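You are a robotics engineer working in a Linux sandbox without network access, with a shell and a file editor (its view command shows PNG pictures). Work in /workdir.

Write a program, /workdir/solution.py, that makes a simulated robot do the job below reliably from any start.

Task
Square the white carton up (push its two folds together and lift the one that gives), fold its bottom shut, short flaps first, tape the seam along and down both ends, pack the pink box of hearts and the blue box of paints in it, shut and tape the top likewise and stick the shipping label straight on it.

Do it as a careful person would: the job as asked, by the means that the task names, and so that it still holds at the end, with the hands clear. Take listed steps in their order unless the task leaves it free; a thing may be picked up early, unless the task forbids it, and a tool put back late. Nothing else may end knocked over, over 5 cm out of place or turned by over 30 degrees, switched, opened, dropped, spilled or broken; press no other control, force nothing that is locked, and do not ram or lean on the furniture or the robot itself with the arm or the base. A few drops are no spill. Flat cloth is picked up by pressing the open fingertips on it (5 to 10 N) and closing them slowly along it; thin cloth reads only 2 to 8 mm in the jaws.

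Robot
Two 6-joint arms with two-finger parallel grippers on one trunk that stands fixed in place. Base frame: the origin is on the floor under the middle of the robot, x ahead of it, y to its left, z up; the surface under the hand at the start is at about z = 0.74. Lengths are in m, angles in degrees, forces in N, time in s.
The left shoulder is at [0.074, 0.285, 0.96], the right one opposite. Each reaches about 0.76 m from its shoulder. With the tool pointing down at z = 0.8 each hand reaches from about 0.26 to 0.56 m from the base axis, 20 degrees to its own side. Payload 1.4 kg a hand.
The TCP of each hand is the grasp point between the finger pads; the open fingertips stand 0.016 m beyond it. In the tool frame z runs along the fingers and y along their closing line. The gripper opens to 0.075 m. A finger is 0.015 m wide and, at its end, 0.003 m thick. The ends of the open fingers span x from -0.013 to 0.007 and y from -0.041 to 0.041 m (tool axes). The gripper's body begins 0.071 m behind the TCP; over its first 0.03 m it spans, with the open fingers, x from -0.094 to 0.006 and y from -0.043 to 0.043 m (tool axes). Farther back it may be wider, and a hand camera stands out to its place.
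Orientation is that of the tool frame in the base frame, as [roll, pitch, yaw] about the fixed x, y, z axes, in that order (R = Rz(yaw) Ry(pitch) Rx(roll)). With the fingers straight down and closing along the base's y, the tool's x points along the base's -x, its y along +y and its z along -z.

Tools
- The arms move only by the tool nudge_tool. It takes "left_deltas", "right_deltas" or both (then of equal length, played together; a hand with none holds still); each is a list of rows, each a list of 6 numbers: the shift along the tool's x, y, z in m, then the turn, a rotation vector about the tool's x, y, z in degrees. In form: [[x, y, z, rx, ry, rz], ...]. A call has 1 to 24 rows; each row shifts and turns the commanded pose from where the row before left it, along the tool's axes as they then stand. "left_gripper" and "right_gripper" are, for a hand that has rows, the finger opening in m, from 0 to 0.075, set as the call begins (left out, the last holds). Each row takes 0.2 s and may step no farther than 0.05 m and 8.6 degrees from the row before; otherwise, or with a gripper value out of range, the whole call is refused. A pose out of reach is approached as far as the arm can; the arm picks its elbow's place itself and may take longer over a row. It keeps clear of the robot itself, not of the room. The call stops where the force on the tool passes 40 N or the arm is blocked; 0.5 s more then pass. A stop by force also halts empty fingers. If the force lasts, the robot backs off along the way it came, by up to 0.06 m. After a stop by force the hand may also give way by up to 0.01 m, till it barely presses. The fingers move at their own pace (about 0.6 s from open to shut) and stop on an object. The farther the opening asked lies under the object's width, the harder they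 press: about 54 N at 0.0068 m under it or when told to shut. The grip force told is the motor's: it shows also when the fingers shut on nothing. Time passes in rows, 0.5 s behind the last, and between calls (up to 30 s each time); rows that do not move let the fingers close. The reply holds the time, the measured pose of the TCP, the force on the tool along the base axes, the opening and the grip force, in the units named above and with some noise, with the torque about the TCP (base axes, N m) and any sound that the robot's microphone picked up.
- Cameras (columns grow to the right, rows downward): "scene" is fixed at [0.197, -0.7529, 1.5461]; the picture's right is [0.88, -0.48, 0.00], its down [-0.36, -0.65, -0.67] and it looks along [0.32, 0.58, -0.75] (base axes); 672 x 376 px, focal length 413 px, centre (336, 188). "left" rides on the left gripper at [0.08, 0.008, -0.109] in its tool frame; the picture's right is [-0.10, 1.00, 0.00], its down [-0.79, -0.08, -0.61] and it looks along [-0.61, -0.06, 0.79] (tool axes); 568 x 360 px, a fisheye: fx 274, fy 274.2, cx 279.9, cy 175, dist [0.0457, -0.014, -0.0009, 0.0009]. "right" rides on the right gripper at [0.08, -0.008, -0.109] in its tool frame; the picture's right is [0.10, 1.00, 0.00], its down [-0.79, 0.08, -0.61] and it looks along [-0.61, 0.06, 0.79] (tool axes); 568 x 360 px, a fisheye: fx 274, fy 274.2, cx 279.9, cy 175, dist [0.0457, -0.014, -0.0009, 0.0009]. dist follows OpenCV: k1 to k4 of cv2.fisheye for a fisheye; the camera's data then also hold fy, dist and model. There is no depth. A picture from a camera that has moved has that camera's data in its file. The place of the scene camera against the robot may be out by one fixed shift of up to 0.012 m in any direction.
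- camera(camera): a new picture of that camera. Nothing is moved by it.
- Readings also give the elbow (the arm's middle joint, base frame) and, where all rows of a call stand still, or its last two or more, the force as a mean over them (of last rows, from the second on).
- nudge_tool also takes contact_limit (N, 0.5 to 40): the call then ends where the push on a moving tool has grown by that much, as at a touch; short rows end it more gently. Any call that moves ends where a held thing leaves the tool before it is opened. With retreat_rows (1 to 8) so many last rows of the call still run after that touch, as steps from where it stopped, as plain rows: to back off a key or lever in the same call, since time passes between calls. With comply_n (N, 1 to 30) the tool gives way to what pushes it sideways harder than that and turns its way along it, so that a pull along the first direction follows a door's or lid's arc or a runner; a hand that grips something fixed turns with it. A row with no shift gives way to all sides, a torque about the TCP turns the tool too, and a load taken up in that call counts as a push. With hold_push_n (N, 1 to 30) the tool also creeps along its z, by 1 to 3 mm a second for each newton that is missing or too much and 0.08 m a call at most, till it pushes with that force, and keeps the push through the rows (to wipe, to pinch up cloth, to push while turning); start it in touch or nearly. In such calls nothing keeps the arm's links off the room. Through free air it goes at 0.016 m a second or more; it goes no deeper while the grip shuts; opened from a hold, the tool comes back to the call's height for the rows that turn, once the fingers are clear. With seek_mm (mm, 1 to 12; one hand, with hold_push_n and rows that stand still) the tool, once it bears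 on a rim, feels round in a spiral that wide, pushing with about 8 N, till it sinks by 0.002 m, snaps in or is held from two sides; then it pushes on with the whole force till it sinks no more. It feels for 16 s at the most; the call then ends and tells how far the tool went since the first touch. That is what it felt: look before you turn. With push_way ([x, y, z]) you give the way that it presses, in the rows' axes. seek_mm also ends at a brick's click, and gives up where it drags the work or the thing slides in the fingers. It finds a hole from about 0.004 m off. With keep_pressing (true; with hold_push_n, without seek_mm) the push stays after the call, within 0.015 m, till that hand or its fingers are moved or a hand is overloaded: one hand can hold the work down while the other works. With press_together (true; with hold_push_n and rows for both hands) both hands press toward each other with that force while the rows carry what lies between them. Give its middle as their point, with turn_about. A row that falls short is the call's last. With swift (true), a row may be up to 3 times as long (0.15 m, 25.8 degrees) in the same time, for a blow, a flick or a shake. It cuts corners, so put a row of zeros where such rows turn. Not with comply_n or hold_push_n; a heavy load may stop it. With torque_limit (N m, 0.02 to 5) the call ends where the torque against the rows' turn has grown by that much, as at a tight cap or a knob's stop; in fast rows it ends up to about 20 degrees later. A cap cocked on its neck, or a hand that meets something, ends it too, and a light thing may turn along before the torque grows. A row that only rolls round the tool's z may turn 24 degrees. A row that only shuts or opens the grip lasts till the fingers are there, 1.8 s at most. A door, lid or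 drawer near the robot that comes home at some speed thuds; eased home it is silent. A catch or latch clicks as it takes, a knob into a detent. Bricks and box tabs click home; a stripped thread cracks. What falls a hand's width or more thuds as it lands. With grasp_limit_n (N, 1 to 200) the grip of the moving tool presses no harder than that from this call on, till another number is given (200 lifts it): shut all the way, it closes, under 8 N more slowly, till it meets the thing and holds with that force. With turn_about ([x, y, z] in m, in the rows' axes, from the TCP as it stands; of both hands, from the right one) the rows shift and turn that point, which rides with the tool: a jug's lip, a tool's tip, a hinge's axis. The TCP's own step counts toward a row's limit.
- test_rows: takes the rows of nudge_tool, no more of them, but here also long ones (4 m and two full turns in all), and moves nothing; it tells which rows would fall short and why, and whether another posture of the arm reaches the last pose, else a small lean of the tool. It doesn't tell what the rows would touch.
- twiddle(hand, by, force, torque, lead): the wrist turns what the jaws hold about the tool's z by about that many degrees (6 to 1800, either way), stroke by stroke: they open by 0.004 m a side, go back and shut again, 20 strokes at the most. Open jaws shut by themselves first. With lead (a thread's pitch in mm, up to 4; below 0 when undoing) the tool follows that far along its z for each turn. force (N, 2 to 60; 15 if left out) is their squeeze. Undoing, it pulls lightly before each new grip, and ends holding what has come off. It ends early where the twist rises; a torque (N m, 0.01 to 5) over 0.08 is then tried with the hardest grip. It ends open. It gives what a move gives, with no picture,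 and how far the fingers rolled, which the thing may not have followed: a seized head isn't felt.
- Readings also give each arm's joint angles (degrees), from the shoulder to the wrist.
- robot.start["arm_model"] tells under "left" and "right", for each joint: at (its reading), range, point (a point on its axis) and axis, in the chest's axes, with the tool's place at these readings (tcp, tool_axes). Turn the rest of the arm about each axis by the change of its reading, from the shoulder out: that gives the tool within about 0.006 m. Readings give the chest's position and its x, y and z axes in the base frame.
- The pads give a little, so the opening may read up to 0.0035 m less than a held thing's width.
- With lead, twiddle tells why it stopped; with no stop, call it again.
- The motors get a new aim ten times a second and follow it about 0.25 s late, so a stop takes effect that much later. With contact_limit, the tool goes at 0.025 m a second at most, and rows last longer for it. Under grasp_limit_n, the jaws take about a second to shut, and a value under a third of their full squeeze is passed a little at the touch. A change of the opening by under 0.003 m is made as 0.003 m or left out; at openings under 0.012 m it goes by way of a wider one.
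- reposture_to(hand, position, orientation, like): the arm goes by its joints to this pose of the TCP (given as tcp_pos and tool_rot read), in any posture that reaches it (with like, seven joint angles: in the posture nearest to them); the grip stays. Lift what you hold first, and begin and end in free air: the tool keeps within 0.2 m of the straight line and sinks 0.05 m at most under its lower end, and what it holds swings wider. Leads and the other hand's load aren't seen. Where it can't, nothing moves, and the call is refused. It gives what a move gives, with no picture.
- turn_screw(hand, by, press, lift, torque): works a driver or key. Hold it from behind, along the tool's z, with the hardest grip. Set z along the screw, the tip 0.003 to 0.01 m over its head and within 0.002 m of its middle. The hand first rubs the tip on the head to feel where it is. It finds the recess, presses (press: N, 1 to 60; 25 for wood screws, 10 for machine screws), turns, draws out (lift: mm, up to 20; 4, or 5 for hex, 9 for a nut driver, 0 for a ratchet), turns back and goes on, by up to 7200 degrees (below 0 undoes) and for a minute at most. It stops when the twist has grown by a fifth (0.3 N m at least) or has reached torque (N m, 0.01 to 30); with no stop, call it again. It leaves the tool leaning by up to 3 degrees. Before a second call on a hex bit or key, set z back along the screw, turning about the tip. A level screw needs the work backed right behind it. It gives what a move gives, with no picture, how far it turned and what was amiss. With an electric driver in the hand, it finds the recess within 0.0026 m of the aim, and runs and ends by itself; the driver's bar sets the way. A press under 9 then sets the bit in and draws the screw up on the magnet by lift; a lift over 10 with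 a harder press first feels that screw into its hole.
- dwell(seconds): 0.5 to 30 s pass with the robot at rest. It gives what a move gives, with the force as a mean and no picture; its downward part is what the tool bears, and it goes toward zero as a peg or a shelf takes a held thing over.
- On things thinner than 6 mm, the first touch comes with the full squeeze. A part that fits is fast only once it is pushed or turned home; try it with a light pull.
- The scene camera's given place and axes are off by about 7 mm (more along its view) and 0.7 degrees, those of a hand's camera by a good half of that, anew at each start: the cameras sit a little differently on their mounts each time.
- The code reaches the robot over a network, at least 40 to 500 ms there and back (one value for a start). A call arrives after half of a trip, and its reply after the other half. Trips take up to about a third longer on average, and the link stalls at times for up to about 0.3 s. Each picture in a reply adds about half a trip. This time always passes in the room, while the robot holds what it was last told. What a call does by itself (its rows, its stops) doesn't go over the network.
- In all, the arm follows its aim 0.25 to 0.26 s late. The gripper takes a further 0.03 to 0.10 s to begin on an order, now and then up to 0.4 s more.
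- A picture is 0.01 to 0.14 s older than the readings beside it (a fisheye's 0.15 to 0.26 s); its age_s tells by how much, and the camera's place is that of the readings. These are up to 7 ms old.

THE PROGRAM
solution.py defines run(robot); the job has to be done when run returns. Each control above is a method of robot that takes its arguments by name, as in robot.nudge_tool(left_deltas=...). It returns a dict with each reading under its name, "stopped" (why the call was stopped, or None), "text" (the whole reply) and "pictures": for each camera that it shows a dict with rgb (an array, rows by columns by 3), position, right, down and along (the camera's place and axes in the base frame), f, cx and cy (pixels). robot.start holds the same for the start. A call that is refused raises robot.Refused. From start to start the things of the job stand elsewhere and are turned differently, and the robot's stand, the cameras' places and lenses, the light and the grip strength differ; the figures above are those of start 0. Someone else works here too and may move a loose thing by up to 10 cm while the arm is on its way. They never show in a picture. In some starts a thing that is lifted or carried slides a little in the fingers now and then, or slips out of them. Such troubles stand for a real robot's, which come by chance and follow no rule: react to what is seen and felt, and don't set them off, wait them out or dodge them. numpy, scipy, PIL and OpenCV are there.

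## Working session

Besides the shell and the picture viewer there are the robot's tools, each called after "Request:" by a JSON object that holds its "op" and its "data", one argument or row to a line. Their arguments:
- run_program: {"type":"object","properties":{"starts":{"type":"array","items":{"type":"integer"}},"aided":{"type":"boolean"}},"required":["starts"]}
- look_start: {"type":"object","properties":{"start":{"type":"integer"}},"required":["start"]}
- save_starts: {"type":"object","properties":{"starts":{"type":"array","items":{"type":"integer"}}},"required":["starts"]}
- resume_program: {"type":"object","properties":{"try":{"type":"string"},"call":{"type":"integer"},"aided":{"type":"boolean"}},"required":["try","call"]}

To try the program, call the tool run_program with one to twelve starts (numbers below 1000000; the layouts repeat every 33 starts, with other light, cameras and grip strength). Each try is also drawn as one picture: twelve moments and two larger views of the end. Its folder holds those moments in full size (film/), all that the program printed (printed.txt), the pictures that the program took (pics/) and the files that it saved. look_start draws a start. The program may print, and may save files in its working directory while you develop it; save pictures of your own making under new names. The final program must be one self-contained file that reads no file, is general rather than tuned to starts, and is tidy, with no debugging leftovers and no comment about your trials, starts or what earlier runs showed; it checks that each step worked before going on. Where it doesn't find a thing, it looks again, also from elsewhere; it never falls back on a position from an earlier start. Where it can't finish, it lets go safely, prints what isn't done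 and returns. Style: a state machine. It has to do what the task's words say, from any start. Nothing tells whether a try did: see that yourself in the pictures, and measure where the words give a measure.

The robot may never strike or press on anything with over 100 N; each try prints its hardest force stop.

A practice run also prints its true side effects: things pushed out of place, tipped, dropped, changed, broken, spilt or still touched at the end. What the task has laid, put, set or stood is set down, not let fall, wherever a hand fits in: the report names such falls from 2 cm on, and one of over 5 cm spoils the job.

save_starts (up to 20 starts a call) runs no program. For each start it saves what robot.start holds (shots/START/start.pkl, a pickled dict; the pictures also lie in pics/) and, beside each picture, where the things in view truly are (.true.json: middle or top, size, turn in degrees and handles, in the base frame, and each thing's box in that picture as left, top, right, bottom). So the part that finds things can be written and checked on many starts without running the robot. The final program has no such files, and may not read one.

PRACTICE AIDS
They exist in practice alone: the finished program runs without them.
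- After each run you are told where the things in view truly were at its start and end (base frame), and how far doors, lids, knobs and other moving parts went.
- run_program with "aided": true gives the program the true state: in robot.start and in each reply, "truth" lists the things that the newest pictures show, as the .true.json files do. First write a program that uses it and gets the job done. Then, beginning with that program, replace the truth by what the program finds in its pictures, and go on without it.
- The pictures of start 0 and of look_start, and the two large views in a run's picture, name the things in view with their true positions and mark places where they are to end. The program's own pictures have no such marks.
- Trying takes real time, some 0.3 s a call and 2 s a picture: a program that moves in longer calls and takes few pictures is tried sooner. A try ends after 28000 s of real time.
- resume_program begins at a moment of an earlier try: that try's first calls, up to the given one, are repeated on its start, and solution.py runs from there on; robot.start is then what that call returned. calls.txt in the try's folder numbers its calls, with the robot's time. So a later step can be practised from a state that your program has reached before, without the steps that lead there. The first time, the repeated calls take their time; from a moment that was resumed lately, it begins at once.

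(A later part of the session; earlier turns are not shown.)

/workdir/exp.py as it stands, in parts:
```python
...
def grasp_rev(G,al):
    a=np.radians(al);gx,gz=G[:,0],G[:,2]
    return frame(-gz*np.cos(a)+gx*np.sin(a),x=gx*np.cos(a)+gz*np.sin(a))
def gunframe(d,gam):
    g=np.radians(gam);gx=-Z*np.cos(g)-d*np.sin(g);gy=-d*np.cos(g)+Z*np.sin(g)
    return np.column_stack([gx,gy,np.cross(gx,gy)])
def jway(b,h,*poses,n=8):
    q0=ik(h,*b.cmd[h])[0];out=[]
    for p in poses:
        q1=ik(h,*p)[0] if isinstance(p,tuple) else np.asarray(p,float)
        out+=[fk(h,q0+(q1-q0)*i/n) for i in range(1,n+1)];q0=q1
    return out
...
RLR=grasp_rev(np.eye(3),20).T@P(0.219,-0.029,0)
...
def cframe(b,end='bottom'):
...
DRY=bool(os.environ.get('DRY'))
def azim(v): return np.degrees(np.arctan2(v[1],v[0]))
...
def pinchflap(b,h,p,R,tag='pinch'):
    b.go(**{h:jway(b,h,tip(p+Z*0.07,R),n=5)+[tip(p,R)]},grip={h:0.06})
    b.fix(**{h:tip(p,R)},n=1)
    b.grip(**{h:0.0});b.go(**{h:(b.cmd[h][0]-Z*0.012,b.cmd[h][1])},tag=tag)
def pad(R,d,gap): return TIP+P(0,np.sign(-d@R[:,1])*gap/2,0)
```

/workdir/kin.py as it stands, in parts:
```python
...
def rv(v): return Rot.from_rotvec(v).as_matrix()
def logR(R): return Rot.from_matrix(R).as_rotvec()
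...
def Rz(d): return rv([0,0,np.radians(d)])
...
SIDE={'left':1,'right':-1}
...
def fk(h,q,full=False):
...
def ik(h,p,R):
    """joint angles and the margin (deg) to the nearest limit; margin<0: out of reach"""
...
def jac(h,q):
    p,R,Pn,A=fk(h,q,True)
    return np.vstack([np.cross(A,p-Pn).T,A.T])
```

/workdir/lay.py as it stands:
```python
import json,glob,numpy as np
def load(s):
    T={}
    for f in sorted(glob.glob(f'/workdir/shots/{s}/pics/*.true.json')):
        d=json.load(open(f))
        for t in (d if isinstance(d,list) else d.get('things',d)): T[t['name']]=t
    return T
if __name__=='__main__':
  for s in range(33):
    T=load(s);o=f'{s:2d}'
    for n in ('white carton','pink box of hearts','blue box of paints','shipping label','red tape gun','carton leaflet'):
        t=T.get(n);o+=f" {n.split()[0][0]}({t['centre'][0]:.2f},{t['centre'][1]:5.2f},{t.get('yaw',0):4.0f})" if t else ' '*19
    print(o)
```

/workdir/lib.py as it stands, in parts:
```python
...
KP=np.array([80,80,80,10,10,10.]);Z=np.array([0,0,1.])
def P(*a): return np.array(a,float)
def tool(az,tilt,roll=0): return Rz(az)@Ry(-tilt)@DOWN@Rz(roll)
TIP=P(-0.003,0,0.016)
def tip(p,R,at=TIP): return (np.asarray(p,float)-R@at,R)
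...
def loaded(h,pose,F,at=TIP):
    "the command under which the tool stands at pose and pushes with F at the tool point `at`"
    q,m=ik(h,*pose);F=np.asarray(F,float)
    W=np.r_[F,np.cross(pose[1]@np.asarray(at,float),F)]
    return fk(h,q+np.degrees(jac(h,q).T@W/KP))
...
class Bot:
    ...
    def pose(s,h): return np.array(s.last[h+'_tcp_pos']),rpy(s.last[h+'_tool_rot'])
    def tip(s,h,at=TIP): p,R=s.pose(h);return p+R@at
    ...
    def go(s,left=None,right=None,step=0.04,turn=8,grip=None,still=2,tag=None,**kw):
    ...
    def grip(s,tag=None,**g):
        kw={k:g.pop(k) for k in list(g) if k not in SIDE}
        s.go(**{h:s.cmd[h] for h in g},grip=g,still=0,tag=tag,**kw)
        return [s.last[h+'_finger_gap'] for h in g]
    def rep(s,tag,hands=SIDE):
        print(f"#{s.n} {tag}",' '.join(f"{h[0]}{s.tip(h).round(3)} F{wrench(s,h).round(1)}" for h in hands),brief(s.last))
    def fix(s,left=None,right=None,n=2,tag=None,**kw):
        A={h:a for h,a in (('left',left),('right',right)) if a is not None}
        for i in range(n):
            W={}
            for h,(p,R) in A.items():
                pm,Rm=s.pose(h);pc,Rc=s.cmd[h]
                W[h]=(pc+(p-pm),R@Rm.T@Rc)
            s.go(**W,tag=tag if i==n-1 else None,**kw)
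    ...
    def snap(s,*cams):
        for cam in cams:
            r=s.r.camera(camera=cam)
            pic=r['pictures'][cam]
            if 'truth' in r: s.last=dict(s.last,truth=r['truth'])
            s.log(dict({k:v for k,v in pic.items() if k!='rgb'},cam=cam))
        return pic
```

View /workdir/start0/pics/000_scene.png

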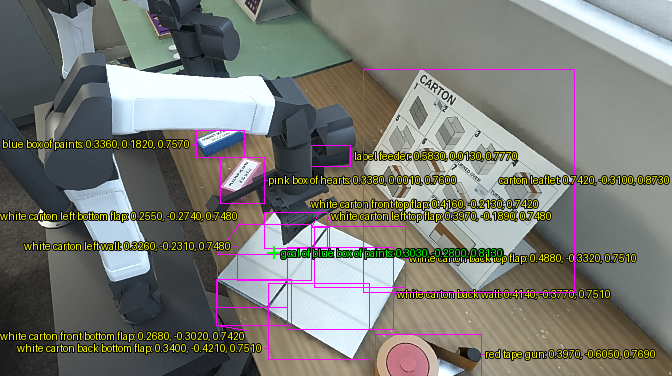

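View /workdir/v/leaflet.png

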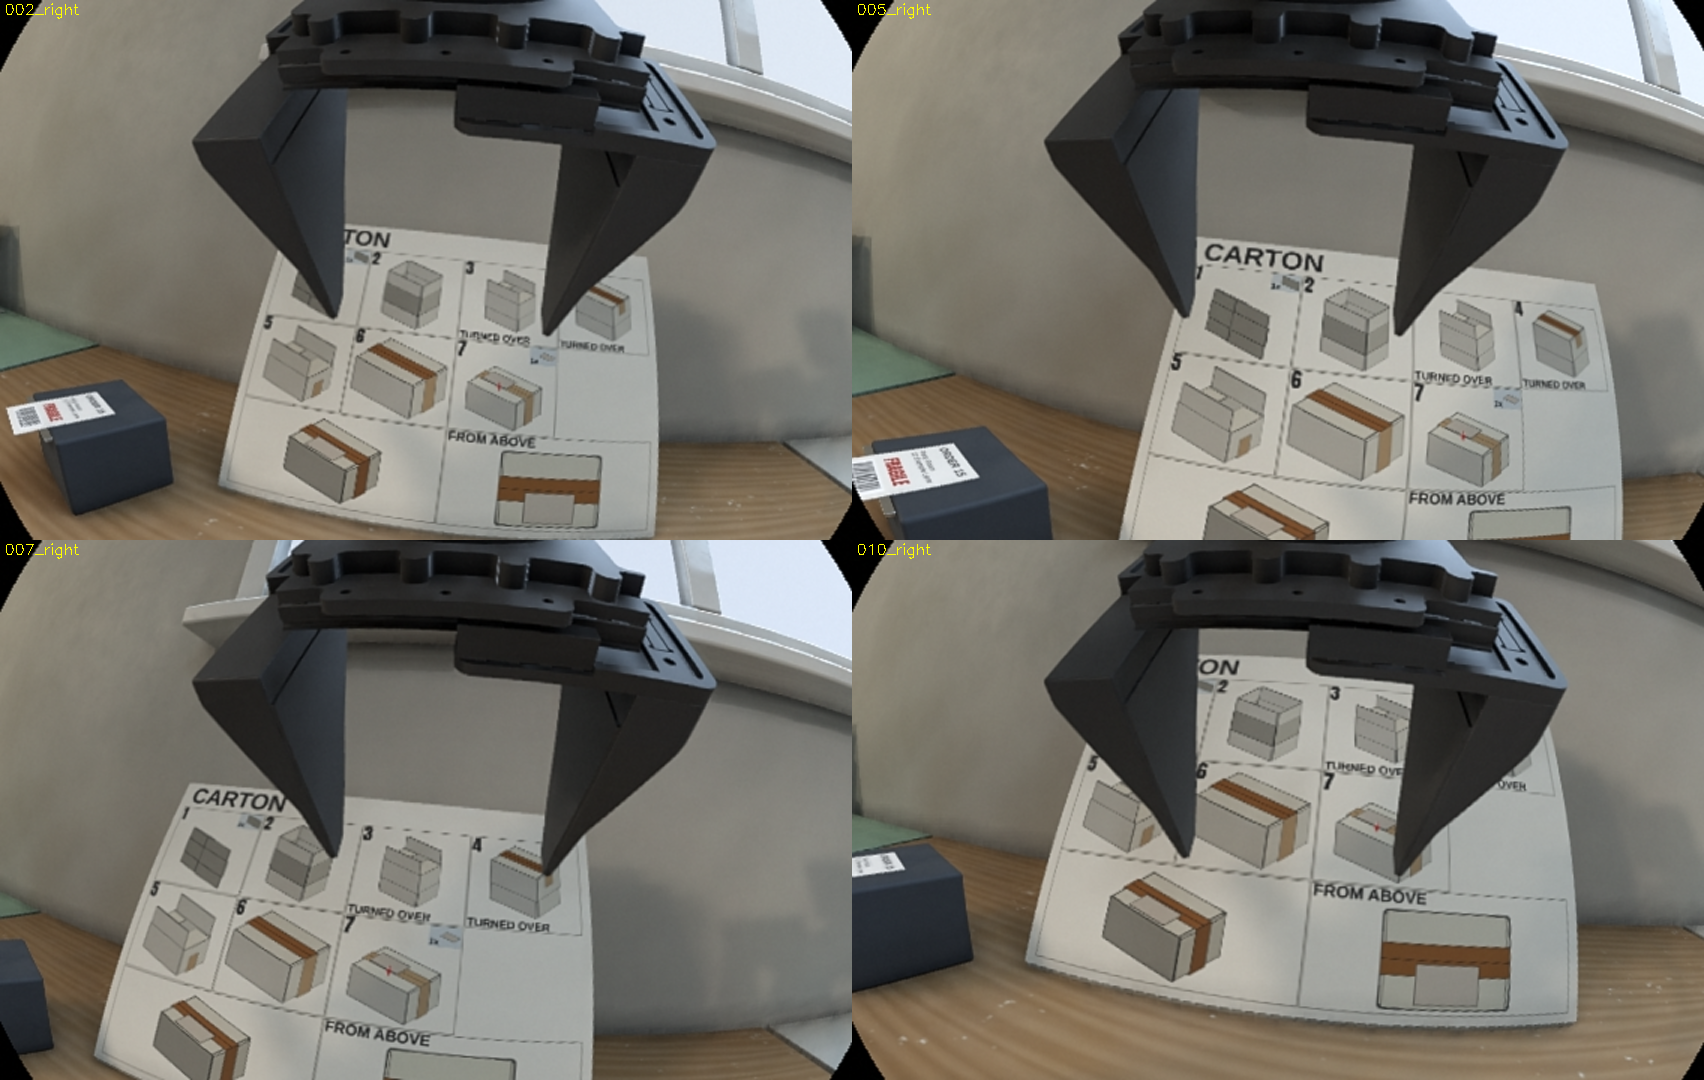

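```bash
cd /workdir && cat runs/033_start18/printed.txt | cut -c1-260; ls runs/033_start18 runs/033_start18/pics; cat shots/18/pics/*scene.true.json | head -c 5000
```

```text
#68 pre l[0.391 0.064 1.008] F[ 1.3 -0.2  0.5] r[ 0.391 -0.11   1.004] F[-1.3 -0.9  3.3] BW=93 Bb=-2 Lb=67 Rb=67 |[0.339, -0.076, 0.861] y-44 t90
#69 pre l[0.403 0.053 0.983] F[ 2.2 -0.2 -0.8] r[ 0.38  -0.114  0.951] F[-0.5 -0.5  3.3] BW=93 Bb=-2 Lb=67 Rb=67 |[0.339, -0.076, 0.861] y-44 t90
#70 down l[0.394 0.059 0.934] F[ 1.7 -1.  -3.4] r[ 0.395 -0.104  0.909] F[ 2.3  2.6 -8.2] BW=93 Bb=-2 Fb=2 Lb=79 Rb=76 |[0.341, -0.077, 0.861] y-44 t90
#71 down l[0.396 0.057 0.925] F[ 0.7 -1.5 -2.7] r[ 0.403 -0.097  0.908] F[ 1.9  2.7 -9.5] BW=93 Fb=7 Lb=95 Rb=75 Bt=3 |[0.342, -0.076, 0.861] y-43 t90
#74 (0.0, 0.028) l[0.38  0.049 0.924] F[-4.8 -3.2  1. ] r[ 0.407 -0.099  0.907] F[  2.6   4.4 -11.4] BW=91 Bb=9 Fb=8 Lb=97 Rb=75 Bt=2 Ft=-2 |[0.343, -0.081, 0.861] y-41 t90
#75 (0.015, 0.028) l[0.361 0.038 0.924] F[-3.4 -4.6 -1.1] r[ 0.406 -0.102  0.906] F[  2.8   5.1 -11.4] BW=90 Bb=12 Fb=7 Lb=97 Rb=75 Bt=2 Ft=-2 |[0.338, -0.09, 0.862] y-35 t90
#76 (0.03, 0.028) l[0.349 0.031 0.921] F[-4.1 -4.8 -1.7] r[ 0.405 -0.104  0.906] F[  2.8   5.3 -11.2] BW=89 Bb=16 Fb=6 Lb=101 Rb=76 Bt=2 Ft=-2 |[0.335, -0.094, 0.861] y-31 t90
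#77 (0.04, 0.015) l[0.351 0.029 0.916] F[-4.3 -5.1 -3.3] r[ 0.405 -0.105  0.906] F[  2.8   5.5 -11.3] BW=89 Bb=18 Fb=6 Lb=107 Rb=76 Ft=-2 |[0.335, -0.095, 0.861] y-31 t90
#78 (0.045, 0.002) l[0.353 0.026 0.909] F[-3.2 -3.9 -5.8] r[ 0.405 -0.106  0.906] F[  2.6   5.1 -10.1] BW=89 Bb=18 Fb=5 Lb=113 Rb=76 |[0.334, -0.097, 0.861] y-30 t90
#81 rel l[0.38  0.036 0.979] F[-1.1  0.3  0.7] BW=90 Bb=7 Fb=3 Lb=68 Rb=70 Bt=2 Ft=-6 |[0.335, -0.097, 0.861] y-26 t90
   >> ['stopped in row 4 (left hand): the arm was blocked; the commanded pose is now the measured one']
#83 stop l[0.455 0.019 0.977] F[-0.1  0.1  0.1] BW=91 Bb=5 Lb=67 Rb=72 Bt=5 |[0.393, -0.114, 0.861] y-32 t90
#85 frontpre r[ 0.368 -0.12   0.977] F[-6.6  2.   1. ] BW=92 Bb=2 Lb=67 Rb=75 |[0.402, -0.117, 0.861] y-26 t90
#86 ('front', 22) l[0.452 0.02  0.979] F[ 0.8 -3.1 -1.4] r[ 0.425 -0.068  1.001] F[-4.   3.4 -2.9] BW=92 Bb=2 Lb=67 Rb=74 |[0.402, -0.118, 0.861] y-26 t90
      i,z 0.05 0.078
#87 ('front', 54) l[0.452 0.02  0.979] F[ 1.3 -2.5 -1.6] r[ 0.428 -0.063  0.967] F[-3.1  4.1 -5.4] BW=92 Bb=2 Lb=67 Rb=74 |[0.402, -0.118, 0.861] y-25 t90
      i,z 0.055 0.045
#88 ('front', 75) l[0.452 0.021 0.979] F[ 1.4 -1.6 -1.2] r[ 0.432 -0.062  0.955] F[ -1.5   5.1 -10.5] BW=92 Bb=2 Lb=67 Rb=72 |[0.401, -0.118, 0.861] y-25 t90
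      i,z 0.058 0.033
#89 ('front', 97) l[0.453 0.023 0.979] F[ 1.5 -1.1 -1.1] r[ 0.439 -0.063  0.949] F[  0.    5.9 -16.1] BW=92 Bb=2 Fb=-4 Lb=67 Rb=67 |[0.401, -0.118, 0.861] y-25 t90
      i,z 0.06 0.028
#90 frontrel l[0.453 0.023 0.979] F[ 1.5 -1.1 -1.1] r[ 0.467 -0.076  1.016] F[-3.2  3.6 -4.8] BW=92 Bb=2 Lb=67 Rb=67 |[0.401, -0.118, 0.861] y-25 t90
#93 over l[ 0.408 -0.044  0.967] F[ 5.1 -2.6 -2.1] BW=92 Bb=3 Lb=67 Rb=67 |[0.355, -0.074, 0.861] y-23 t90
#94 hold l[0.348 0.014 0.848] F[ 2.2 -1.1 -5.3] BW=92 Bb=4 Lb=104 Rb=67 |[0.311, -0.051, 0.861] y-26 t90
runs/033_start18:
calls.txt
film
film.png
log.pkl
pics
printed.txt
solution.py

runs/033_start18/pics:
099_left.json
099_left.png
100_right.json
100_right.png
107_left.json
107_left.png
108_scene.json
108_scene.png
126_left.json
126_left.png
127_scene.json
127_scene.png
{"time_s": 0.0, "things": [{"name": "white carton", "centre": [0.378, -0.111, 0.742], "size": [0.2, 0.101, 0.004], "yaw": -94.0, "tilt": 0, "foot_top_z": [0.74, 0.743]}, {"name": "pink box of hearts", "centre": [0.339, 0.121, 0.76], "size": [0.055, 0.115, 0.04], "yaw": 117.0, "tilt": 0, "foot_top_z": [0.74, 0.78], "box": [202, 174, 245, 221]}, {"name": "white carton inside", "top": [0.334, -0.108, 0.813], "size": [0.188, 0.128], "yaw": -94.0}, {"name": "blue box of paints", "centre": [0.488, 0.243, 0.757], "size": [0.048, 0.12, 0.035], "yaw": -82.0, "tilt": 0, "foot_top_z": [0.74, 0.775]}, {"name": "shipping label", "centre": [0.629, 0.124, 0.815], "size": [0.06, 0.1, 0.0], "yaw": -79.0, "tilt": 0, "foot_top_z": [0.814, 0.816], "box": [301, 121, 340, 148]}, {"name": "white carton front bottom flap", "centre": [0.292, -0.105, 0.742], "handles": [[0.267, -0.071, 0.742]], "moves": "turns", "axis": [0.06, 1.0, 0.0], "pivot": [0.328, -0.108, 0.742], "now":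 0.0, "shut_open": [90.0, 0.0], "box": [225, 248, 281, 315]}, {"name": "white carton left bottom flap", "centre": [0.298, -0.076, 0.748], "handles": [[0.269, -0.096, 0.749]], "moves": "turns", "axis": [-0.06, -1.0, 0.03], "pivot": [0.334, -0.078, 0.748], "now": 0.0, "shut_open": [90.0, 0.0], "box": [226, 233, 282, 289]}, {"name": "white carton back bottom flap", "centre": [0.283, -0.245, 0.751], "handles": [[0.254, -0.275, 0.751]], "moves": "turns", "axis": [-0.06, -1.0, 0.0], "pivot": [0.319, -0.247, 0.751], "now": 0.0, "shut_open": [90.0, 0.0], "box": [252, 275, 334, 372]}, {"name": "white carton left wall", "centre": [0.38, -0.081, 0.748], "moves": "turns", "axis": [-1.0, 0.06, 0.0], "pivot": [0.376, -0.151, 0.749], "now": 2.0, "shut_open": [90.0, 0.0], "box": [254, 215, 320, 273]}, {"name": "white carton back wall", "centre": [0.37, -0.25, 0.751], "moves": "turns", "axis": [-1.0, 0.06, 0.0], "pivot": [0.363, -0.35, 0.749], "now": 178.0, "shut_open": [90.0, 0.0], "box": [281, 252, 380, 351]}, {"name": "white carton right bottom flap", "centre": [0.285, -0.275, 0.744], "handles": [[0.26, -0.251, 0.743]], "moves": "turns", "axis": [0.06, 1.0, -0.03], "pivot": [0.321, -0.277, 0.744], "now": -0.0, "shut_open": [90.0, 0.0], "box": [303, 350, 335, 372]}, {"name": "white carton right wall", "centre": [0.368, -0.281, 0.744], "moves": "turns", "axis": [-1.0, 0.06, 0.0], "pivot": [0.372, -0.211, 0.743], "now": 2.0, "shut_open": [90.0, 0.0], "box": [338, 323, 378, 351]}, {"name": "white carton left top flap", "centre": [0.463, -0.086, 0.748], "handles": [[0.49, -0.088, 0.748]], "moves": "turns", "axis": [0.06, 1.0, -0.03], "pivot": [0.427, -0.084, 0.748], "now": 0.0, "shut_open": [90.0, 0.0], "box": [290, 203, 346, 252]}, {"name": "white carton front top flap", "centre": [0.465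, -0.116, 0.742], "handles": [[0.492, -0.118, 0.742]], "moves": "turns", "axis": [-0.06, -1.0, 0.0], "pivot": [0.429, -0.114, 0.742], "now": 0.0, "shut_open": [90.0, 0.0], "box": [316, 204, 347, 252]}, {"name": "white carton back top flap", "centre": [0.456, -0.256, 0.751], "handles": [[0.483, -0.258, 0.751]], "moves": "turns", "axis": [0.06, 1.0, 0.0], "pivot": [0.42, -0.254, 0.751], "now": 0.0, "shut_open": [90.0, 0.0], "box": [323, 238, 406, 320]}, {"name": "red tape gun", "centre": [0.455, -0.464, 0.769], "size": [0.307, 0.125, 0.058], "yaw": 21.0, "tilt": 0, "foot_top_z": [0.74, 0.798], "handles": [[0.373, -0.513, 0.769]], "box": [410, 287, 500, 376]}]}
```

```bash
cd /workdir
cat > solution.py <<'E'
import sys; sys.path.insert(0,'/workdir')
from exp import *
def run(robot):
    b=Bot(robot,('032_start18',66))
    fr=lambda: cframe(b) if not DRY else (P(0.39,-0.025,0.916),Rz(-44)[:,0],Rz(46)[:,0])
    c,u,v=fr();phi=azim(u)
    RL=rv(u*np.radians(25))@tool(phi,38);RR=rv(u*np.radians(4))@tool(phi+180,25)
    hf=c-v*0.072+u*0.063
    Rr=lambda z,F=0: loaded('right',tip(hf+Z*z,RR),-Z*F)
    b.go(left=tip(c-u*0.15+Z*0.11,tool(phi,35)),right=tip(c+u*0.05+Z*0.1,tool(phi+90,35)))
    b.go(right=jway(b,'right',Rr(0.085)),grip={'right':0.05})
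    b.fix(right=Rr(0.05),n=1,tag='pre')
    b.go(right=Rr(-0.012,10),step=0.015,tag='down')
    print(b.grip(right=0.0,grasp_limit_n=25,tag='pinch'))
    c,u,v=fr();phi=azim(u)
    hb=c+v*0.072-u*0.06
    AL=pad(RL,-v,0.075)
    L=lambda i,z,F=P(0,0,0): loaded('left',tip(hb-v*i+Z*z,RL,AL),F,AL)
    b.go(left=jway(b,'left',L(-0.03,0.125)),grip={'left':0.075})
    b.fix(left=L(-0.028,0.075),n=1,tag='pre')
    b.go(left=L(-0.025,0.028,-Z*2),step=0.015,tag='down')
    b.snap('right')
    for i,z,F in ((0.0,0.028,-v*3-Z*2),(0.015,0.028,-v*5-Z*3),(0.03,0.028,-v*5-Z*5),(0.04,0.015,-v*3-Z*7),(0.045,0.002,-Z*10)):
        b.go(left=L(i,z,F),step=0.01,tag=(i,z))
    b.snap('right','scene')
    b.go(left=[L(0.035,0.03),L(0.02,0.06),L(0.0,0.09)],tag='rel')
E
python3 dry.py
```

```text
  File "/workdir/dry.py", line 30, in <module>
    with contextlib.redirect_stdout(out): runpy.run_path('solution.py')['run'](Mock(st))
                                          ~~~~~~~~~~~~~~~~~~~~~~~~~~~~~~~~~~~~^^^^^^^^^^
  File "solution.py", line 11, in run
    b.go(right=jway(b,'right',Rr(0.085)),grip={'right':0.05})
    ~~~~^^^^^^^^^^^^^^^^^^^^^^^^^^^^^^^^^^^^^^^^^^^^^^^^^^^^^
  File "/workdir/lib.py", line 68, in go
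    if mm<0: raise RuntimeError(f'!! reach {h} {mm:.1f} {q.round()} {tag}')
             ^^^^^^^^^^^^^^^^^^^^^^^^^^^^^^^^^^^^^^^^^^^^^^^^^^^^^^^^^^^^^^
RuntimeError: !! reach right -9.0 [  22.   26.   64.   97.   66. -116.] None
```

```bash
cd /workdir && cat > reach.py <<'E'
from exp import *
def M(h,poses): return min(ik(h,*p)[1] for p in poses)
def steps(c,phi):
    u=Rz(phi)[:,0];v=np.cross(Z,u);o={}
    R=tool(phi+90,30);o['S1']=M('right',[tip(c+u*0.1+Z*z,R) for z in (0.0,0.09)])
    R=rv(-v*np.radians(22))@tool(phi+90,20);o['S2']=M('left',[tip(c-u*a+Z*z,R) for a,z in ((0.1,0.1),(0.02,-0.03))])
    R=tool(phi+180,25);o['L1']=M('right',[tip(c+u*0.063-v*0.072+Z*z,R) for z in (-0.012,0.09)])
    R=rv(u*np.radians(25))@tool(phi,38);o['L2']=M('left',[tip(c-u*0.06+v*a+Z*z,R) for a,z in ((0.06,0.11),(-0.01,-0.02))])
    R=tool(phi,45);o['H']=M('left',[tip(c-u*0.03+Z*z,R) for z in (0,0.07)])
    G=lambda p,g:(lambda R:(p-R@RLR,R))(grasp_rev(gunframe(-u,g),20))
    o['T1']=M('right',[G(c+u*0.115+Z*z,-15) for z in (-0.05,0.015)])
    o['T2']=M('right',[G(c+u*a+Z*0.015,g) for a,g in ((0.1,0),(-0.1,25))])
    o['T3']=M('right',[G(c-u*0.115+Z*z,g) for z,g in ((0.0,25),(-0.05,25))])
    o['T4']=M('right',[G(c-u*0.125+Z*z,g) for z,g in ((-0.06,-10),)])
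    return o
if __name__=='__main__':
  for z in (0.916,0.846):
    for phi in (-45,-60,-75,-90):
        best=[]
        for x in np.arange(0.32,0.56,0.02):
            for y in np.arange(-0.2,0.15,0.025):
                o=steps(P(x,y,z),phi);best.append((min(o.values()),x,y,o))
        best.sort(key=lambda a:-a[0])
        for m,x,y,o in best[:3]: print(z,phi,f'{x:.2f} {y:.3f}',' '.join(f'{k}={a:.0f}' for k,a in o.items()))
E
python3 reach.py
```

```text
0.916 -45 0.32 0.050 S1=34 S2=20 L1=-4 L2=34 H=34 T1=56 T2=40 T3=38 T4=57
0.916 -45 0.32 0.025 S1=35 S2=19 L1=-5 L2=38 H=37 T1=52 T2=40 T3=38 T4=53
0.916 -45 0.32 0.075 S1=33 S2=20 L1=-5 L2=29 H=31 T1=59 T2=31 T3=31 T4=62
0.916 -60 0.32 0.050 S1=35 S2=27 L1=7 L2=27 H=36 T1=49 T2=11 T3=10 T4=54
0.916 -60 0.32 0.025 S1=36 S2=28 L1=6 L2=31 H=39 T1=48 T2=20 T3=20 T4=56
0.916 -60 0.34 0.050 S1=34 S2=29 L1=5 L2=28 H=40 T1=53 T2=11 T3=11 T4=57
0.916 -75 0.32 -0.050 S1=35 S2=33 L1=10 L2=39 H=53 T1=39 T2=18 T3=16 T4=44
0.916 -75 0.34 -0.050 S1=35 S2=34 L1=10 L2=41 H=57 T1=41 T2=19 T3=18 T4=47
0.916 -75 0.38 -0.025 S1=35 S2=35 L1=9 L2=43 H=54 T1=46 T2=10 T3=9 T4=51
0.916 -90 0.36 -0.125 S1=34 S2=32 L1=10 L2=42 H=41 T1=38 T2=17 T3=16 T4=42
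0.916 -90 0.38 -0.125 S1=35 S2=31 L1=10 L2=36 H=35 T1=39 T2=17 T3=16 T4=45
0.916 -90 0.34 -0.125 S1=33 S2=33 L1=10 L2=48 H=48 T1=36 T2=16 T3=15 T4=39
0.846 -45 0.32 0.075 S1=49 S2=28 L1=12 L2=19 H=20 T1=52 T2=40 T3=38 T4=50
0.846 -45 0.32 0.050 S1=50 S2=23 L1=12 L2=24 H=23 T1=51 T2=40 T3=38 T4=44
0.846 -45 0.32 0.100 S1=47 S2=29 L1=12 L2=14 H=17 T1=54 T2=39 T3=38 T4=55
0.846 -60 0.32 0.025 S1=51 S2=40 L1=22 L2=21 H=29 T1=35 T2=29 T3=28 T4=46
0.846 -60 0.32 -0.000 S1=51 S2=37 L1=21 L2=26 H=32 T1=34 T2=29 T3=28 T4=41
0.846 -60 0.34 0.025 S1=51 S2=43 L1=20 L2=23 H=32 T1=38 T2=31 T3=30 T4=48
0.846 -75 0.38 -0.025 S1=51 S2=51 L1=25 L2=35 H=53 T1=32 T2=27 T3=26 T4=50
0.846 -75 0.36 -0.050 S1=47 S2=50 L1=25 L2=36 H=52 T1=29 T2=26 T3=25 T4=43
0.846 -75 0.36 -0.025 S1=50 S2=50 L1=26 L2=32 H=48 T1=29 T2=25 T3=24 T4=48
0.846 -90 0.42 -0.125 S1=49 S2=44 L1=25 L2=42 H=37 T1=29 T2=25 T3=25 T4=46
0.846 -90 0.44 -0.125 S1=51 S2=37 L1=24 L2=35 H=29 T1=32 T2=27 T3=26 T4=49
0.846 -90 0.40 -0.150 S1=43 S2=42 L1=24 L2=42 H=37 T1=28 T2=25 T3=24 T4=39
```

```bash
cd /workdir
cat > solution.py <<'E'
import sys; sys.path.insert(0,'/workdir')
from exp import *
def run(robot):
    b=Bot(robot,('032_start18',66))
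    st=[P(0.39,-0.025,0.916),-44]
    fr=lambda: cframe(b) if not DRY else (st[0],Rz(st[1])[:,0],Rz(st[1]+90)[:,0])
    c,u,v=fr();phi=azim(u)
    b.go(left=tip(c-u*0.15+Z*0.11,tool(phi,35)),right=tip(c+u*0.05+Z*0.1,tool(phi+90,35)))
    b.go(right=tip(P(0.38,-0.32,1.0),tool(10,30)))
    pinchflap(b,'left',c+v*0.072+Z*0.025,tool(phi,32))
    st=[P(0.39,-0.085,0.916),-80];c2=st[0];v2=Rz(10)[:,0]
    b.go(left=tip(c2+v2*0.072+Z*0.025,tool(-80,32)),step=0.02,turn=4,tag='turned')
    b.grip(left=0.04);b.go(left=tip(c2+v2*0.072+Z*0.11,tool(-80,40)));b.go(left=tip(c2+v2*0.072+Z*0.11+P(0,0.12,0),tool(-60,40)),tag='off')
    c,u,v=fr();phi=azim(u)
    RL=rv(u*np.radians(25))@tool(phi,38);RR=rv(u*np.radians(4))@tool(phi+180,25)
    hf=c-v*0.072+u*0.063
    Rr=lambda z,F=0: loaded('right',tip(hf+Z*z,RR),-Z*F)
    b.go(right=jway(b,'right',Rr(0.092)),grip={'right':0.05})
    b.fix(right=Rr(0.05),n=1,tag='pre')
    b.go(right=Rr(-0.012,10),step=0.015,tag='down')
    print(b.grip(right=0.0,grasp_limit_n=25,tag='pinch'))
    c,u,v=fr();phi=azim(u)
    hb=c+v*0.072-u*0.06
    AL=pad(RL,-v,0.075)
    L=lambda i,z,F=P(0,0,0): loaded('left',tip(hb-v*i+Z*z,RL,AL),F,AL)
    b.go(left=jway(b,'left',L(-0.03,0.125)),grip={'left':0.075})
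    b.fix(left=L(-0.028,0.075),n=1,tag='pre')
    b.go(left=L(-0.025,0.028,-Z*2),step=0.015,tag='down')
    b.snap('right')
    for i,z,F in ((0.0,0.028,-v*3-Z*2),(0.015,0.028,-v*5-Z*3),(0.03,0.028,-v*5-Z*5),(0.04,0.015,-v*3-Z*7),(0.045,0.002,-Z*10)):
        b.go(left=L(i,z,F),step=0.01,tag=(i,z))
    b.snap('right','scene')
    b.go(left=[L(0.035,0.03),L(0.02,0.06),L(0.0,0.09)],tag='rel')
E
python3 dry.py
```

```text
dry ok
```

Request:
{"op": "resume_program", "data": {
  "try": "032_start18",
  "call": 66,
  "aided": true
}}

```text
start 18: the program ran to its end; ended at 184 s after 26 calls; force stops 0; side effects: ro carton is still touched; ro carton front bottom is still touched; picture: runs/034_start18/film.png
truly, at the start (base frame, m): white carton middle [0.378, -0.111, 0.742], turned -94.0 degrees; pink box of hearts middle [0.339, 0.121, 0.76], turned 117.0 degrees; white carton inside top [0.334, -0.108, 0.813], turned -94.0 degrees; blue box of paints middle [0.488, 0.243, 0.757], turned -82.0 degrees; shipping label middle [0.629, 0.124, 0.815], turned -79.0 degrees; white carton front bottom flap middle [0.292, -0.105, 0.742], turned to 0.0 degrees (shut 90.0, open 0.0); white carton left bottom flap middle [0.298, -0.076, 0.748], turned to 0.0 degrees (shut 90.0, open 0.0); white carton back bottom flap middle [0.283, -0.245, 0.751], turned to 0.0 degrees (shut 90.0, open 0.0); white carton left wall middle [0.38, -0.081, 0.748], turned to 2.0 degrees (shut 90.0, open 0.0); white carton back wall middle [0.37, -0.25, 0.751], turned to 178.0 degrees (shut 90.0, open 0.0); white carton right bottom flap middle [0.285, -0.275, 0.744], turned to -0.0 degrees (shut 90.0, open 0.0); white carton right wall middle [0.368, -0.281, 0.744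], turned to 2.0 degrees (shut 90.0, open 0.0); white carton left top flap middle [0.463, -0.086, 0.748], turned to 0.0 degrees (shut 90.0, open 0.0); white carton front top flap middle [0.465, -0.116, 0.742], turned to 0.0 degrees (shut 90.0, open 0.0); white carton back top flap middle [0.456, -0.256, 0.751], turned to 0.0 degrees (shut 90.0, open 0.0); red tape gun middle [0.455, -0.464, 0.769], turned 21.0 degrees
truly, at the end (base frame, m): white carton middle [0.307, -0.1, 0.857], turned -76.0 degrees; pink box of hearts middle [0.339, 0.122, 0.76], turned 117.0 degrees; white carton inside top [0.375, -0.082, 0.904], turned -76.0 degrees; blue box of paints middle [0.488, 0.243, 0.757], turned -82.0 degrees; shipping label middle [0.63, 0.124, 0.815], turned -79.0 degrees; white carton right bottom flap middle [0.394, -0.149, 0.908], turned to 87.4 degrees (shut 90.0, open 0.0); white carton front bottom flap middle [0.305, -0.1, 0.944], turned to 0.3 degrees (shut 90.0, open 0.0); white carton back bottom flap middle [0.439, -0.073, 0.947], turned to 9.9 degrees (shut 90.0, open 0.0); white carton left bottom flap middle [0.357, -0.019, 0.92], turned to 67.5 degrees (shut 90.0, open 0.0); white carton right wall middle [0.402, -0.184, 0.859], turned to 87.3 degrees (shut 90.0, open 0.0); white carton left wall middle [0.352, 0.013, 0.86], turned to 87.3 degrees (shut 90.0, open 0.0); white carton back wall middle [0.447, -0.071, 0.861], turned to 92.7 degrees (shut 90.0, open 0.0); white carton right top flap middle [0.404, -0.183, 0.777], turned to -0.1 degrees (shut 90.0, open 0.0); white carton front top flap middle [0.32, -0.096, 0.773], turned to 18.7 degrees (shut 90.0, open 0.0); white carton left top flap middle [0.354, 0.013, 0.777], turned to 1.1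 degrees (shut 90.0, open 0.0); red tape gun middle [0.455, -0.464, 0.769], turned 21.0 degrees
truly, parts that move: white carton front bottom flap turns from 90 (shut) to 0 (open) degrees: 0 at the start, -5.8 to 1.1 on the way, 0.3 at the end; white carton left bottom flap turns from 90 (shut) to 0 (open) degrees: 0 at the start, 0 to 107.1 on the way, 67.5 at the end; white carton back bottom flap turns from 90 (shut) to 0 (open) degrees: 0 at the start, -1.5 to 24.4 on the way, 9.9 at the end; white carton left wall turns from 90 (shut) to 0 (open) degrees: 2 at the start, 2 to 90.5 on the way, 87.3 at the end; white carton back wall turns from 90 (shut) to 0 (open) degrees: 178 at the start, 89.5 to 178 on the way, 92.7 at the end; white carton right bottom flap turns from 90 (shut) to 0 (open) degrees: -0 at the start, -0 to 105.3 on the way, 87.4 at the end; white carton right wall turns from 90 (shut) to 0 (open) degrees: 2 at the start, 2 to 90.5 on the way, 87.3 at the end; white carton left top flap turns from 90 (shut) to 0 (open) degrees: 0 at the start, 0 to 1.2 on the way, 1.1 at the end
#72 pinch l[0.442 0.025 0.939] F[ 4.8 -4.2 -9.1] BW=93 Lb=67 Rb=67 |[0.337, -0.084, 0.862] y-42 t90
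#73 turned l[ 0.466 -0.07   0.949] F[-0.8 -0.4 -1. ] BW=93 Lb=67 Rb=67 |[0.324, -0.101, 0.863] y-75 t88
#76 off l[0.458 0.045 1.022] F[-1.3  2.   2.4] BW=93 Lb=67 Rb=67 |[0.327, -0.096, 0.861] y-75 t90
#78 pre r[ 0.346 -0.161  0.969] F[ 0.2  1.8 -4. ] BW=93 Lb=67 Rb=67 |[0.327, -0.096, 0.861] y-75 t90
#79 down r[ 0.342 -0.163  0.905] F[  1.1   1.5 -13.7] BW=93 Lb=67 Rb=102 Ft=-3 |[0.332, -0.095, 0.861] y-75 t90
#80 pinch r[ 0.347 -0.161  0.906] F[  0.5   1.1 -12.6] BW=90 Fb=-5 Lb=67 Rb=105 Ft=-3 |[0.334, -0.093, 0.861] y-78 t88
[0.0032]
#82 pre l[ 0.454 -0.005  0.974] F[-0.5  0.6  2.1] BW=90 Fb=-5 Lb=67 Rb=105 Ft=-3 |[0.334, -0.093, 0.861] y-77 t88
#83 down l[ 0.447 -0.002  0.932] F[ 3.3 -2.7 -5.6] BW=90 Fb=-6 Lb=84 Rb=105 |[0.333, -0.094, 0.861] y-77 t89
#85 (0.0, 0.028) l[ 0.43  -0.011  0.929] F[-3.3 -0.8 -1.3] BW=93 Bb=4 Fb=-3 Lb=87 Rb=87 Ft=11 |[0.32, -0.097, 0.86] y-77 t89
#86 (0.015, 0.028) l[ 0.409 -0.017  0.925] F[-3.8 -1.1 -2.6] BW=93 Bb=12 Lb=91 Rb=87 Ft=17 |[0.311, -0.099, 0.858] y-77 t89
#87 (0.03, 0.028) l[ 0.394 -0.019  0.922] F[-4.9 -0.5 -2.9] BW=93 Bb=19 Lb=94 Rb=88 Ft=19 |[0.307, -0.1, 0.857] y-76 t88
#88 (0.04, 0.015) l[ 0.394 -0.02   0.918] F[-5.6  0.1 -4.3] BW=93 Bb=22 Lb=100 Rb=88 Ft=19 |[0.307, -0.1, 0.857] y-76 t88
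#89 (0.045, 0.002) l[ 0.396 -0.019  0.911] F[-3.1 -0.6 -9.6] BW=93 Bb=24 Lb=107 Rb=88 Ft=19 |[0.307, -0.1, 0.857] y-76 t88
#92 rel l[ 0.425 -0.012  0.984] F[-0.2 -0.   0. ] BW=93 Bb=10 Lb=68 Rb=87 Ft=19 |[0.307, -0.1, 0.857] y-76 t88
```

```bash
cd /workdir && cat >> lib.py <<'E'
CAP=np.array([3,4.5,4,14,12,10.])
class Aim:
    "a tool point `at` is to be at p with the tool turned R; it pushes with F and yields along `soft`"
    def __init__(s,p,R,at=TIP,F=(0,0,0),soft=()): s.p=np.asarray(p,float);s.R=R;s.at=np.asarray(at,float);s.F=np.asarray(F,float);s.soft=soft
    def q(s,b,h):
        p=s.p.copy()
        for n in s.soft: p+=n*((b.tip(h,s.at)-p)@n)
        return ik(h,p-s.R@s.at,s.R)[0]
    def ff(s,h,q): return np.degrees(jac(h,q).T@np.r_[s.F,np.cross(s.R@s.at,s.F)]/KP)
def servo(b,n=1,gain=0.8,tag=None,reset=(),step=0.02,**A):
    B=b.mem.setdefault('bias',{})
    for h in reset: B[h]=np.zeros(6)
    kw={k:A.pop(k) for k in list(A) if k not in SIDE}
    for i in range(n):
        W={}
        for h,a in A.items():
            q=a.q(b,h);W[h]=fk(h,q+a.ff(h,q)+B.setdefault(h,np.zeros(6)))
        st=b.go(**W,step=step,still=1,**kw)
        for h,a in A.items():
            B[h]=np.clip(B[h]+gain*(a.q(b,h)-ik(h,*b.pose(h))[0]),-CAP,CAP)
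        if st: break
    if tag is not None:
        b.rep(tag,A)
        print('     err',' '.join(f"{h[0]}{((b.tip(h,a.at)-a.p)*1000).round()} {np.degrees(np.linalg.norm(logR(a.R.T@b.pose(h)[1]))):.0f}d" for h,a in A.items()))
    return st
E
cat > solution.py <<'E'
import sys; sys.path.insert(0,'/workdir')
from exp import *
def run(robot):
    b=Bot(robot,('034_start18',76))
    st=[P(0.39,-0.085,0.916),-75]
    fr=lambda: cframe(b) if not DRY else (st[0],Rz(st[1])[:,0],Rz(st[1]+90)[:,0])
    c,u,v=fr();phi=azim(u)
    RL=rv(u*np.radians(33))@tool(phi,38);RR=tool(phi+180,25)
    hf=c-v*0.072+u*0.063
    b.go(right=jway(b,'right',tip(hf+Z*0.092,RR)),grip={'right':0.05})
    servo(b,2,right=Aim(hf+Z*0.06,RR),tag='pre')
    servo(b,1,right=Aim(hf+Z*0.005,RR,F=-Z*3))
    servo(b,2,right=Aim(hf,RR,F=-Z*9,soft=[Z]),tag='down')
    print(b.grip(right=0.0,grasp_limit_n=40,tag='pinch'))
    c,u,v=fr();phi=azim(u)
    hold=Aim(b.tip('right'),RR,F=-Z*7,soft=[Z])
    hb=c+v*0.072-u*0.06
    AL=pad(RL,-v,0.075)
    L=lambda i,z,F=P(0,0,0): Aim(hb-v*i+Z*z,RL,AL,F)
    b.go(left=jway(b,'left',tip(hb+v*0.035+Z*0.135,RL,AL)),grip={'left':0.075})
    servo(b,2,left=L(-0.035,0.085),right=hold,tag='pre')
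    servo(b,2,left=L(-0.032,0.032,-Z*3),right=hold,tag='down')
    for k,(i,z,F) in enumerate(((-0.02,0.032,1),(-0.01,0.032,2),(0.0,0.032,3),(0.01,0.032,4),(0.02,0.032,4),(0.03,0.032,4),(0.04,0.028,4),(0.045,0.015,2),(0.048,0.002,0))):
        hold.F=v*F-Z*7
        servo(b,1,left=L(i,z,-v*F-Z*(3+(0.032-z)*200)),right=hold,tag=(i,z))
    b.snap('right','scene')
    hold.F=-Z*7
    for i,z in ((0.04,0.03),(0.025,0.06),(0.0,0.1)): servo(b,1,left=L(i,z),right=hold,tag='rel',reset=['left'])
E
python3 dry.py
```

```text
dry ok
```

Request:
{"op": "resume_program", "data": {
  "try": "034_start18",
  "call": 76,
  "aided": true
}}

```text
start 18: the program ran to its end; ended at 193 s after 26 calls; force stops 0; side effects: ro carton is still touched; ro carton front bottom is still touched; ro carton right bottom is still touched; picture: runs/035_start18/film.png
truly, at the start (base frame, m): white carton middle [0.378, -0.111, 0.742], turned -94.0 degrees; pink box of hearts middle [0.339, 0.121, 0.76], turned 117.0 degrees; white carton inside top [0.334, -0.108, 0.813], turned -94.0 degrees; blue box of paints middle [0.488, 0.243, 0.757], turned -82.0 degrees; shipping label middle [0.629, 0.124, 0.815], turned -79.0 degrees; white carton front bottom flap middle [0.292, -0.105, 0.742], turned to 0.0 degrees (shut 90.0, open 0.0); white carton left bottom flap middle [0.298, -0.076, 0.748], turned to 0.0 degrees (shut 90.0, open 0.0); white carton back bottom flap middle [0.283, -0.245, 0.751], turned to 0.0 degrees (shut 90.0, open 0.0); white carton left wall middle [0.38, -0.081, 0.748], turned to 2.0 degrees (shut 90.0, open 0.0); white carton back wall middle [0.37, -0.25, 0.751], turned to 178.0 degrees (shut 90.0, open 0.0); white carton right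 bottom flap middle [0.285, -0.275, 0.744], turned to -0.0 degrees (shut 90.0, open 0.0); white carton right wall middle [0.368, -0.281, 0.744], turned to 2.0 degrees (shut 90.0, open 0.0); white carton left top flap middle [0.463, -0.086, 0.748], turned to 0.0 degrees (shut 90.0, open 0.0); white carton front top flap middle [0.465, -0.116, 0.742], turned to 0.0 degrees (shut 90.0, open 0.0); white carton back top flap middle [0.456, -0.256, 0.751], turned to 0.0 degrees (shut 90.0, open 0.0); red tape gun middle [0.455, -0.464, 0.769], turned 21.0 degrees
truly, at the end (base frame, m): white carton middle [0.353, -0.085, 0.86], turned -77.0 degrees; pink box of hearts middle [0.339, 0.122, 0.76], turned 117.0 degrees; white carton inside top [0.423, -0.069, 0.906], turned -77.0 degrees; blue box of paints middle [0.488, 0.243, 0.757], turned -82.0 degrees; white carton right bottom flap middle [0.439, -0.136, 0.911], turned to 84.9 degrees (shut 90.0, open 0.0); white carton left bottom flap middle [0.407, -0.004, 0.921], turned to 67.5 degrees (shut 90.0, open 0.0); white carton front bottom flap middle [0.351, -0.085, 0.947], turned to -2.4 degrees (shut 90.0, open 0.0); white carton right wall middle [0.446, -0.17, 0.861], turned to 87.9 degrees (shut 90.0, open 0.0); white carton back bottom flap middle [0.49, -0.059, 0.948], turned to 6.1 degrees (shut 90.0, open 0.0); white carton left wall middle [0.401, 0.028, 0.861], turned to 87.9 degrees (shut 90.0, open 0.0); white carton right top flap middle [0.447, -0.17, 0.778], turned to -0.0 degrees (shut 90.0, open 0.0); white carton front top flap middle [0.347, -0.086, 0.775], turned to -11.9 degrees (shut 90.0, open 0.0); white carton back wall middle [0.494, -0.057, 0.861], turned to 92.1 degrees (shut 90.0,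 open 0.0); white carton left top flap middle [0.402, 0.028, 0.779], turned to 1.2 degrees (shut 90.0, open 0.0); red tape gun middle [0.455, -0.464, 0.769], turned 21.0 degrees; label feeder middle [0.662, 0.13, 0.777], turned -79.0 degrees
truly, parts that move: white carton front bottom flap turns from 90 (shut) to 0 (open) degrees: 0 at the start, -4.1 to 3 on the way, -2.4 at the end; white carton left bottom flap turns from 90 (shut) to 0 (open) degrees: 0 at the start, 0 to 106.7 on the way, 67.5 at the end; white carton back bottom flap turns from 90 (shut) to 0 (open) degrees: 0 at the start, -1.5 to 19.2 on the way, 6.1 at the end; white carton left wall turns from 90 (shut) to 0 (open) degrees: 2 at the start, 2 to 88.4 on the way, 87.9 at the end; white carton back wall turns from 90 (shut) to 0 (open) degrees: 178 at the start, 91.6 to 178 on the way, 92.1 at the end; white carton right bottom flap turns from 90 (shut) to 0 (open) degrees: -0 at the start, -0 to 101.9 on the way, 84.9 at the end; white carton right wall turns from 90 (shut) to 0 (open) degrees: 2 at the start, 2 to 88.4 on the way, 87.9 at the end; white carton left top flap turns from 90 (shut) to 0 (open) degrees: 0 at the start, 0 to 1.2 on the way, 1.2 at the end
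6  0.1] r[ 0.353 -0.159  0.907] F[  1.6   2.7 -10. ] BW=93 Bb=2 Fb=-2 Lb=107 Rb=84 Ft=-4 |[0.337, -0.093, 0.861] y-77 t90
     err l[10.  3. -2.] 1d r[2. 0. 0.] 0d
#90 (-0.01, 0.032) l[ 0.448 -0.009  0.92 ] F[-7.   0.4  0.9] r[ 0.35  -0.16   0.907] F[  2.8   3.1 -10.8] BW=92 Bb=8 Lb=106 Rb=85 Ft=-2 |[0.332, -0.095, 0.861] y-76 t90
     err l[ 6.  3. -3.] 1d r[-1. -1.  0.] 1d
#91 (0.0, 0.032) l[ 0.433 -0.011  0.92 ] F[-8.7  0.5  1.8] r[ 0.348 -0.16   0.907] F[  4.1   3.4 -10.8] BW=92 Bb=14 Lb=106 Rb=85 |[0.329, -0.095, 0.861] y-74 t90
     err l[ 1.  4. -4.] 1d r[-3. -0.  0.] 1d
#92 (0.01, 0.032) l[ 0.422 -0.014  0.92 ] F[-10.4   0.6   3.4] r[ 0.346 -0.161  0.907] F[  5.3   3.8 -11.1] BW=92 Bb=19 Lb=106 Rb=85 |[0.326, -0.096, 0.861] y-74 t90
     err l[-0.  3. -4.] 1d r[-4. -1.  0.] 1d
#93 (0.02, 0.032) l[ 0.417 -0.013  0.92 ] F[-12.4   0.5   5.6] r[ 0.346 -0.162  0.907] F[  5.5   4.1 -12.3] BW=92 Bb=19 Lb=105 Rb=85 |[0.323, -0.097, 0.861] y-72 t90
     err l[ 4.  7. -3.] 2d r[-5. -2.  0.] 2d
#94 (0.03, 0.032) l[ 0.411 -0.013  0.923] F[-16.2   0.9   8.5] r[ 0.344 -0.162  0.907] F[  5.8   4.2 -12.6] BW=92 Bb=19 Lb=104 Rb=85 |[0.32, -0.097, 0.861] y-71 t89
     err l[ 8. 10. -1.] 2d r[-6. -2.  1.] 2d
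#95 (0.04, 0.028) l[ 0.405 -0.012  0.924] F[-19.8   0.5   9.3] r[ 0.34  -0.162  0.907] F[  6.4   4.1 -12. ] BW=92 Bb=18 Lb=102 Rb=85 Ft=5 |[0.315, -0.098, 0.861] y-69 t89
     err l[10. 13.  5.] 3d r[-10.  -3.   0.] 2d
#96 (0.045, 0.015) l[ 0.403 -0.015  0.923] F[-17.9  -0.3   4.5] r[ 0.336 -0.163  0.906] F[  5.6   4.  -12.2] BW=92 Bb=17 Lb=100 Rb=86 Ft=10 |[0.31, -0.1, 0.86] y-69 t90
     err l[13. 12. 17.] 4d r[-15.  -4.  -1.] 3d
#97 (0.048, 0.002) l[ 0.402 -0.017  0.921] F[-14.3  -2.   -2.3] r[ 0.334 -0.164  0.905] F[  5.3   4.1 -12.8] BW=92 Bb=16 Fb=3 Lb=100 Rb=86 Ft=12 |[0.308, -0.101, 0.86] y-69 t89
     err l[15. 11. 28.] 5d r[-17.  -5.  -1.] 4d
#100 rel l[ 0.415 -0.011  0.934] F[-6.7 -0.2  1.4] r[ 0.348 -0.158  0.906] F[  6.1   4.1 -12.2] BW=92 Bb=15 Fb=2 Lb=93 Rb=86 Ft=-4 |[0.323, -0.095, 0.861] y-69 t88
     err l[19. 15. 15.] 6d r[-3.  1. -0.] 1d
#101 rel l[ 0.423 -0.012  0.953] F[-3.2 -1.1 -1. ] r[ 0.362 -0.155  0.906] F[ 5.   3.2 -9.9] BW=92 Bb=15 Fb=-2 Lb=72 Rb=86 Ft=-11 |[0.339, -0.089, 0.86] y-72 t90
     err l[14. 10.  3.] 4d r[11.  5. -1.] 3d
#102 rel l[ 0.43  -0.014  0.984] F[ 0.1 -0.  -0.4] r[ 0.37  -0.152  0.906] F[ 3.4  2.  -8. ] BW=92 Bb=6 Fb=-2 Lb=68 Rb=85 Ft=-12 |[0.353, -0.085, 0.86] y-77 t90
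     err l[-3.  1. -8.] 1d r[19.  8. -1.] 5d
```

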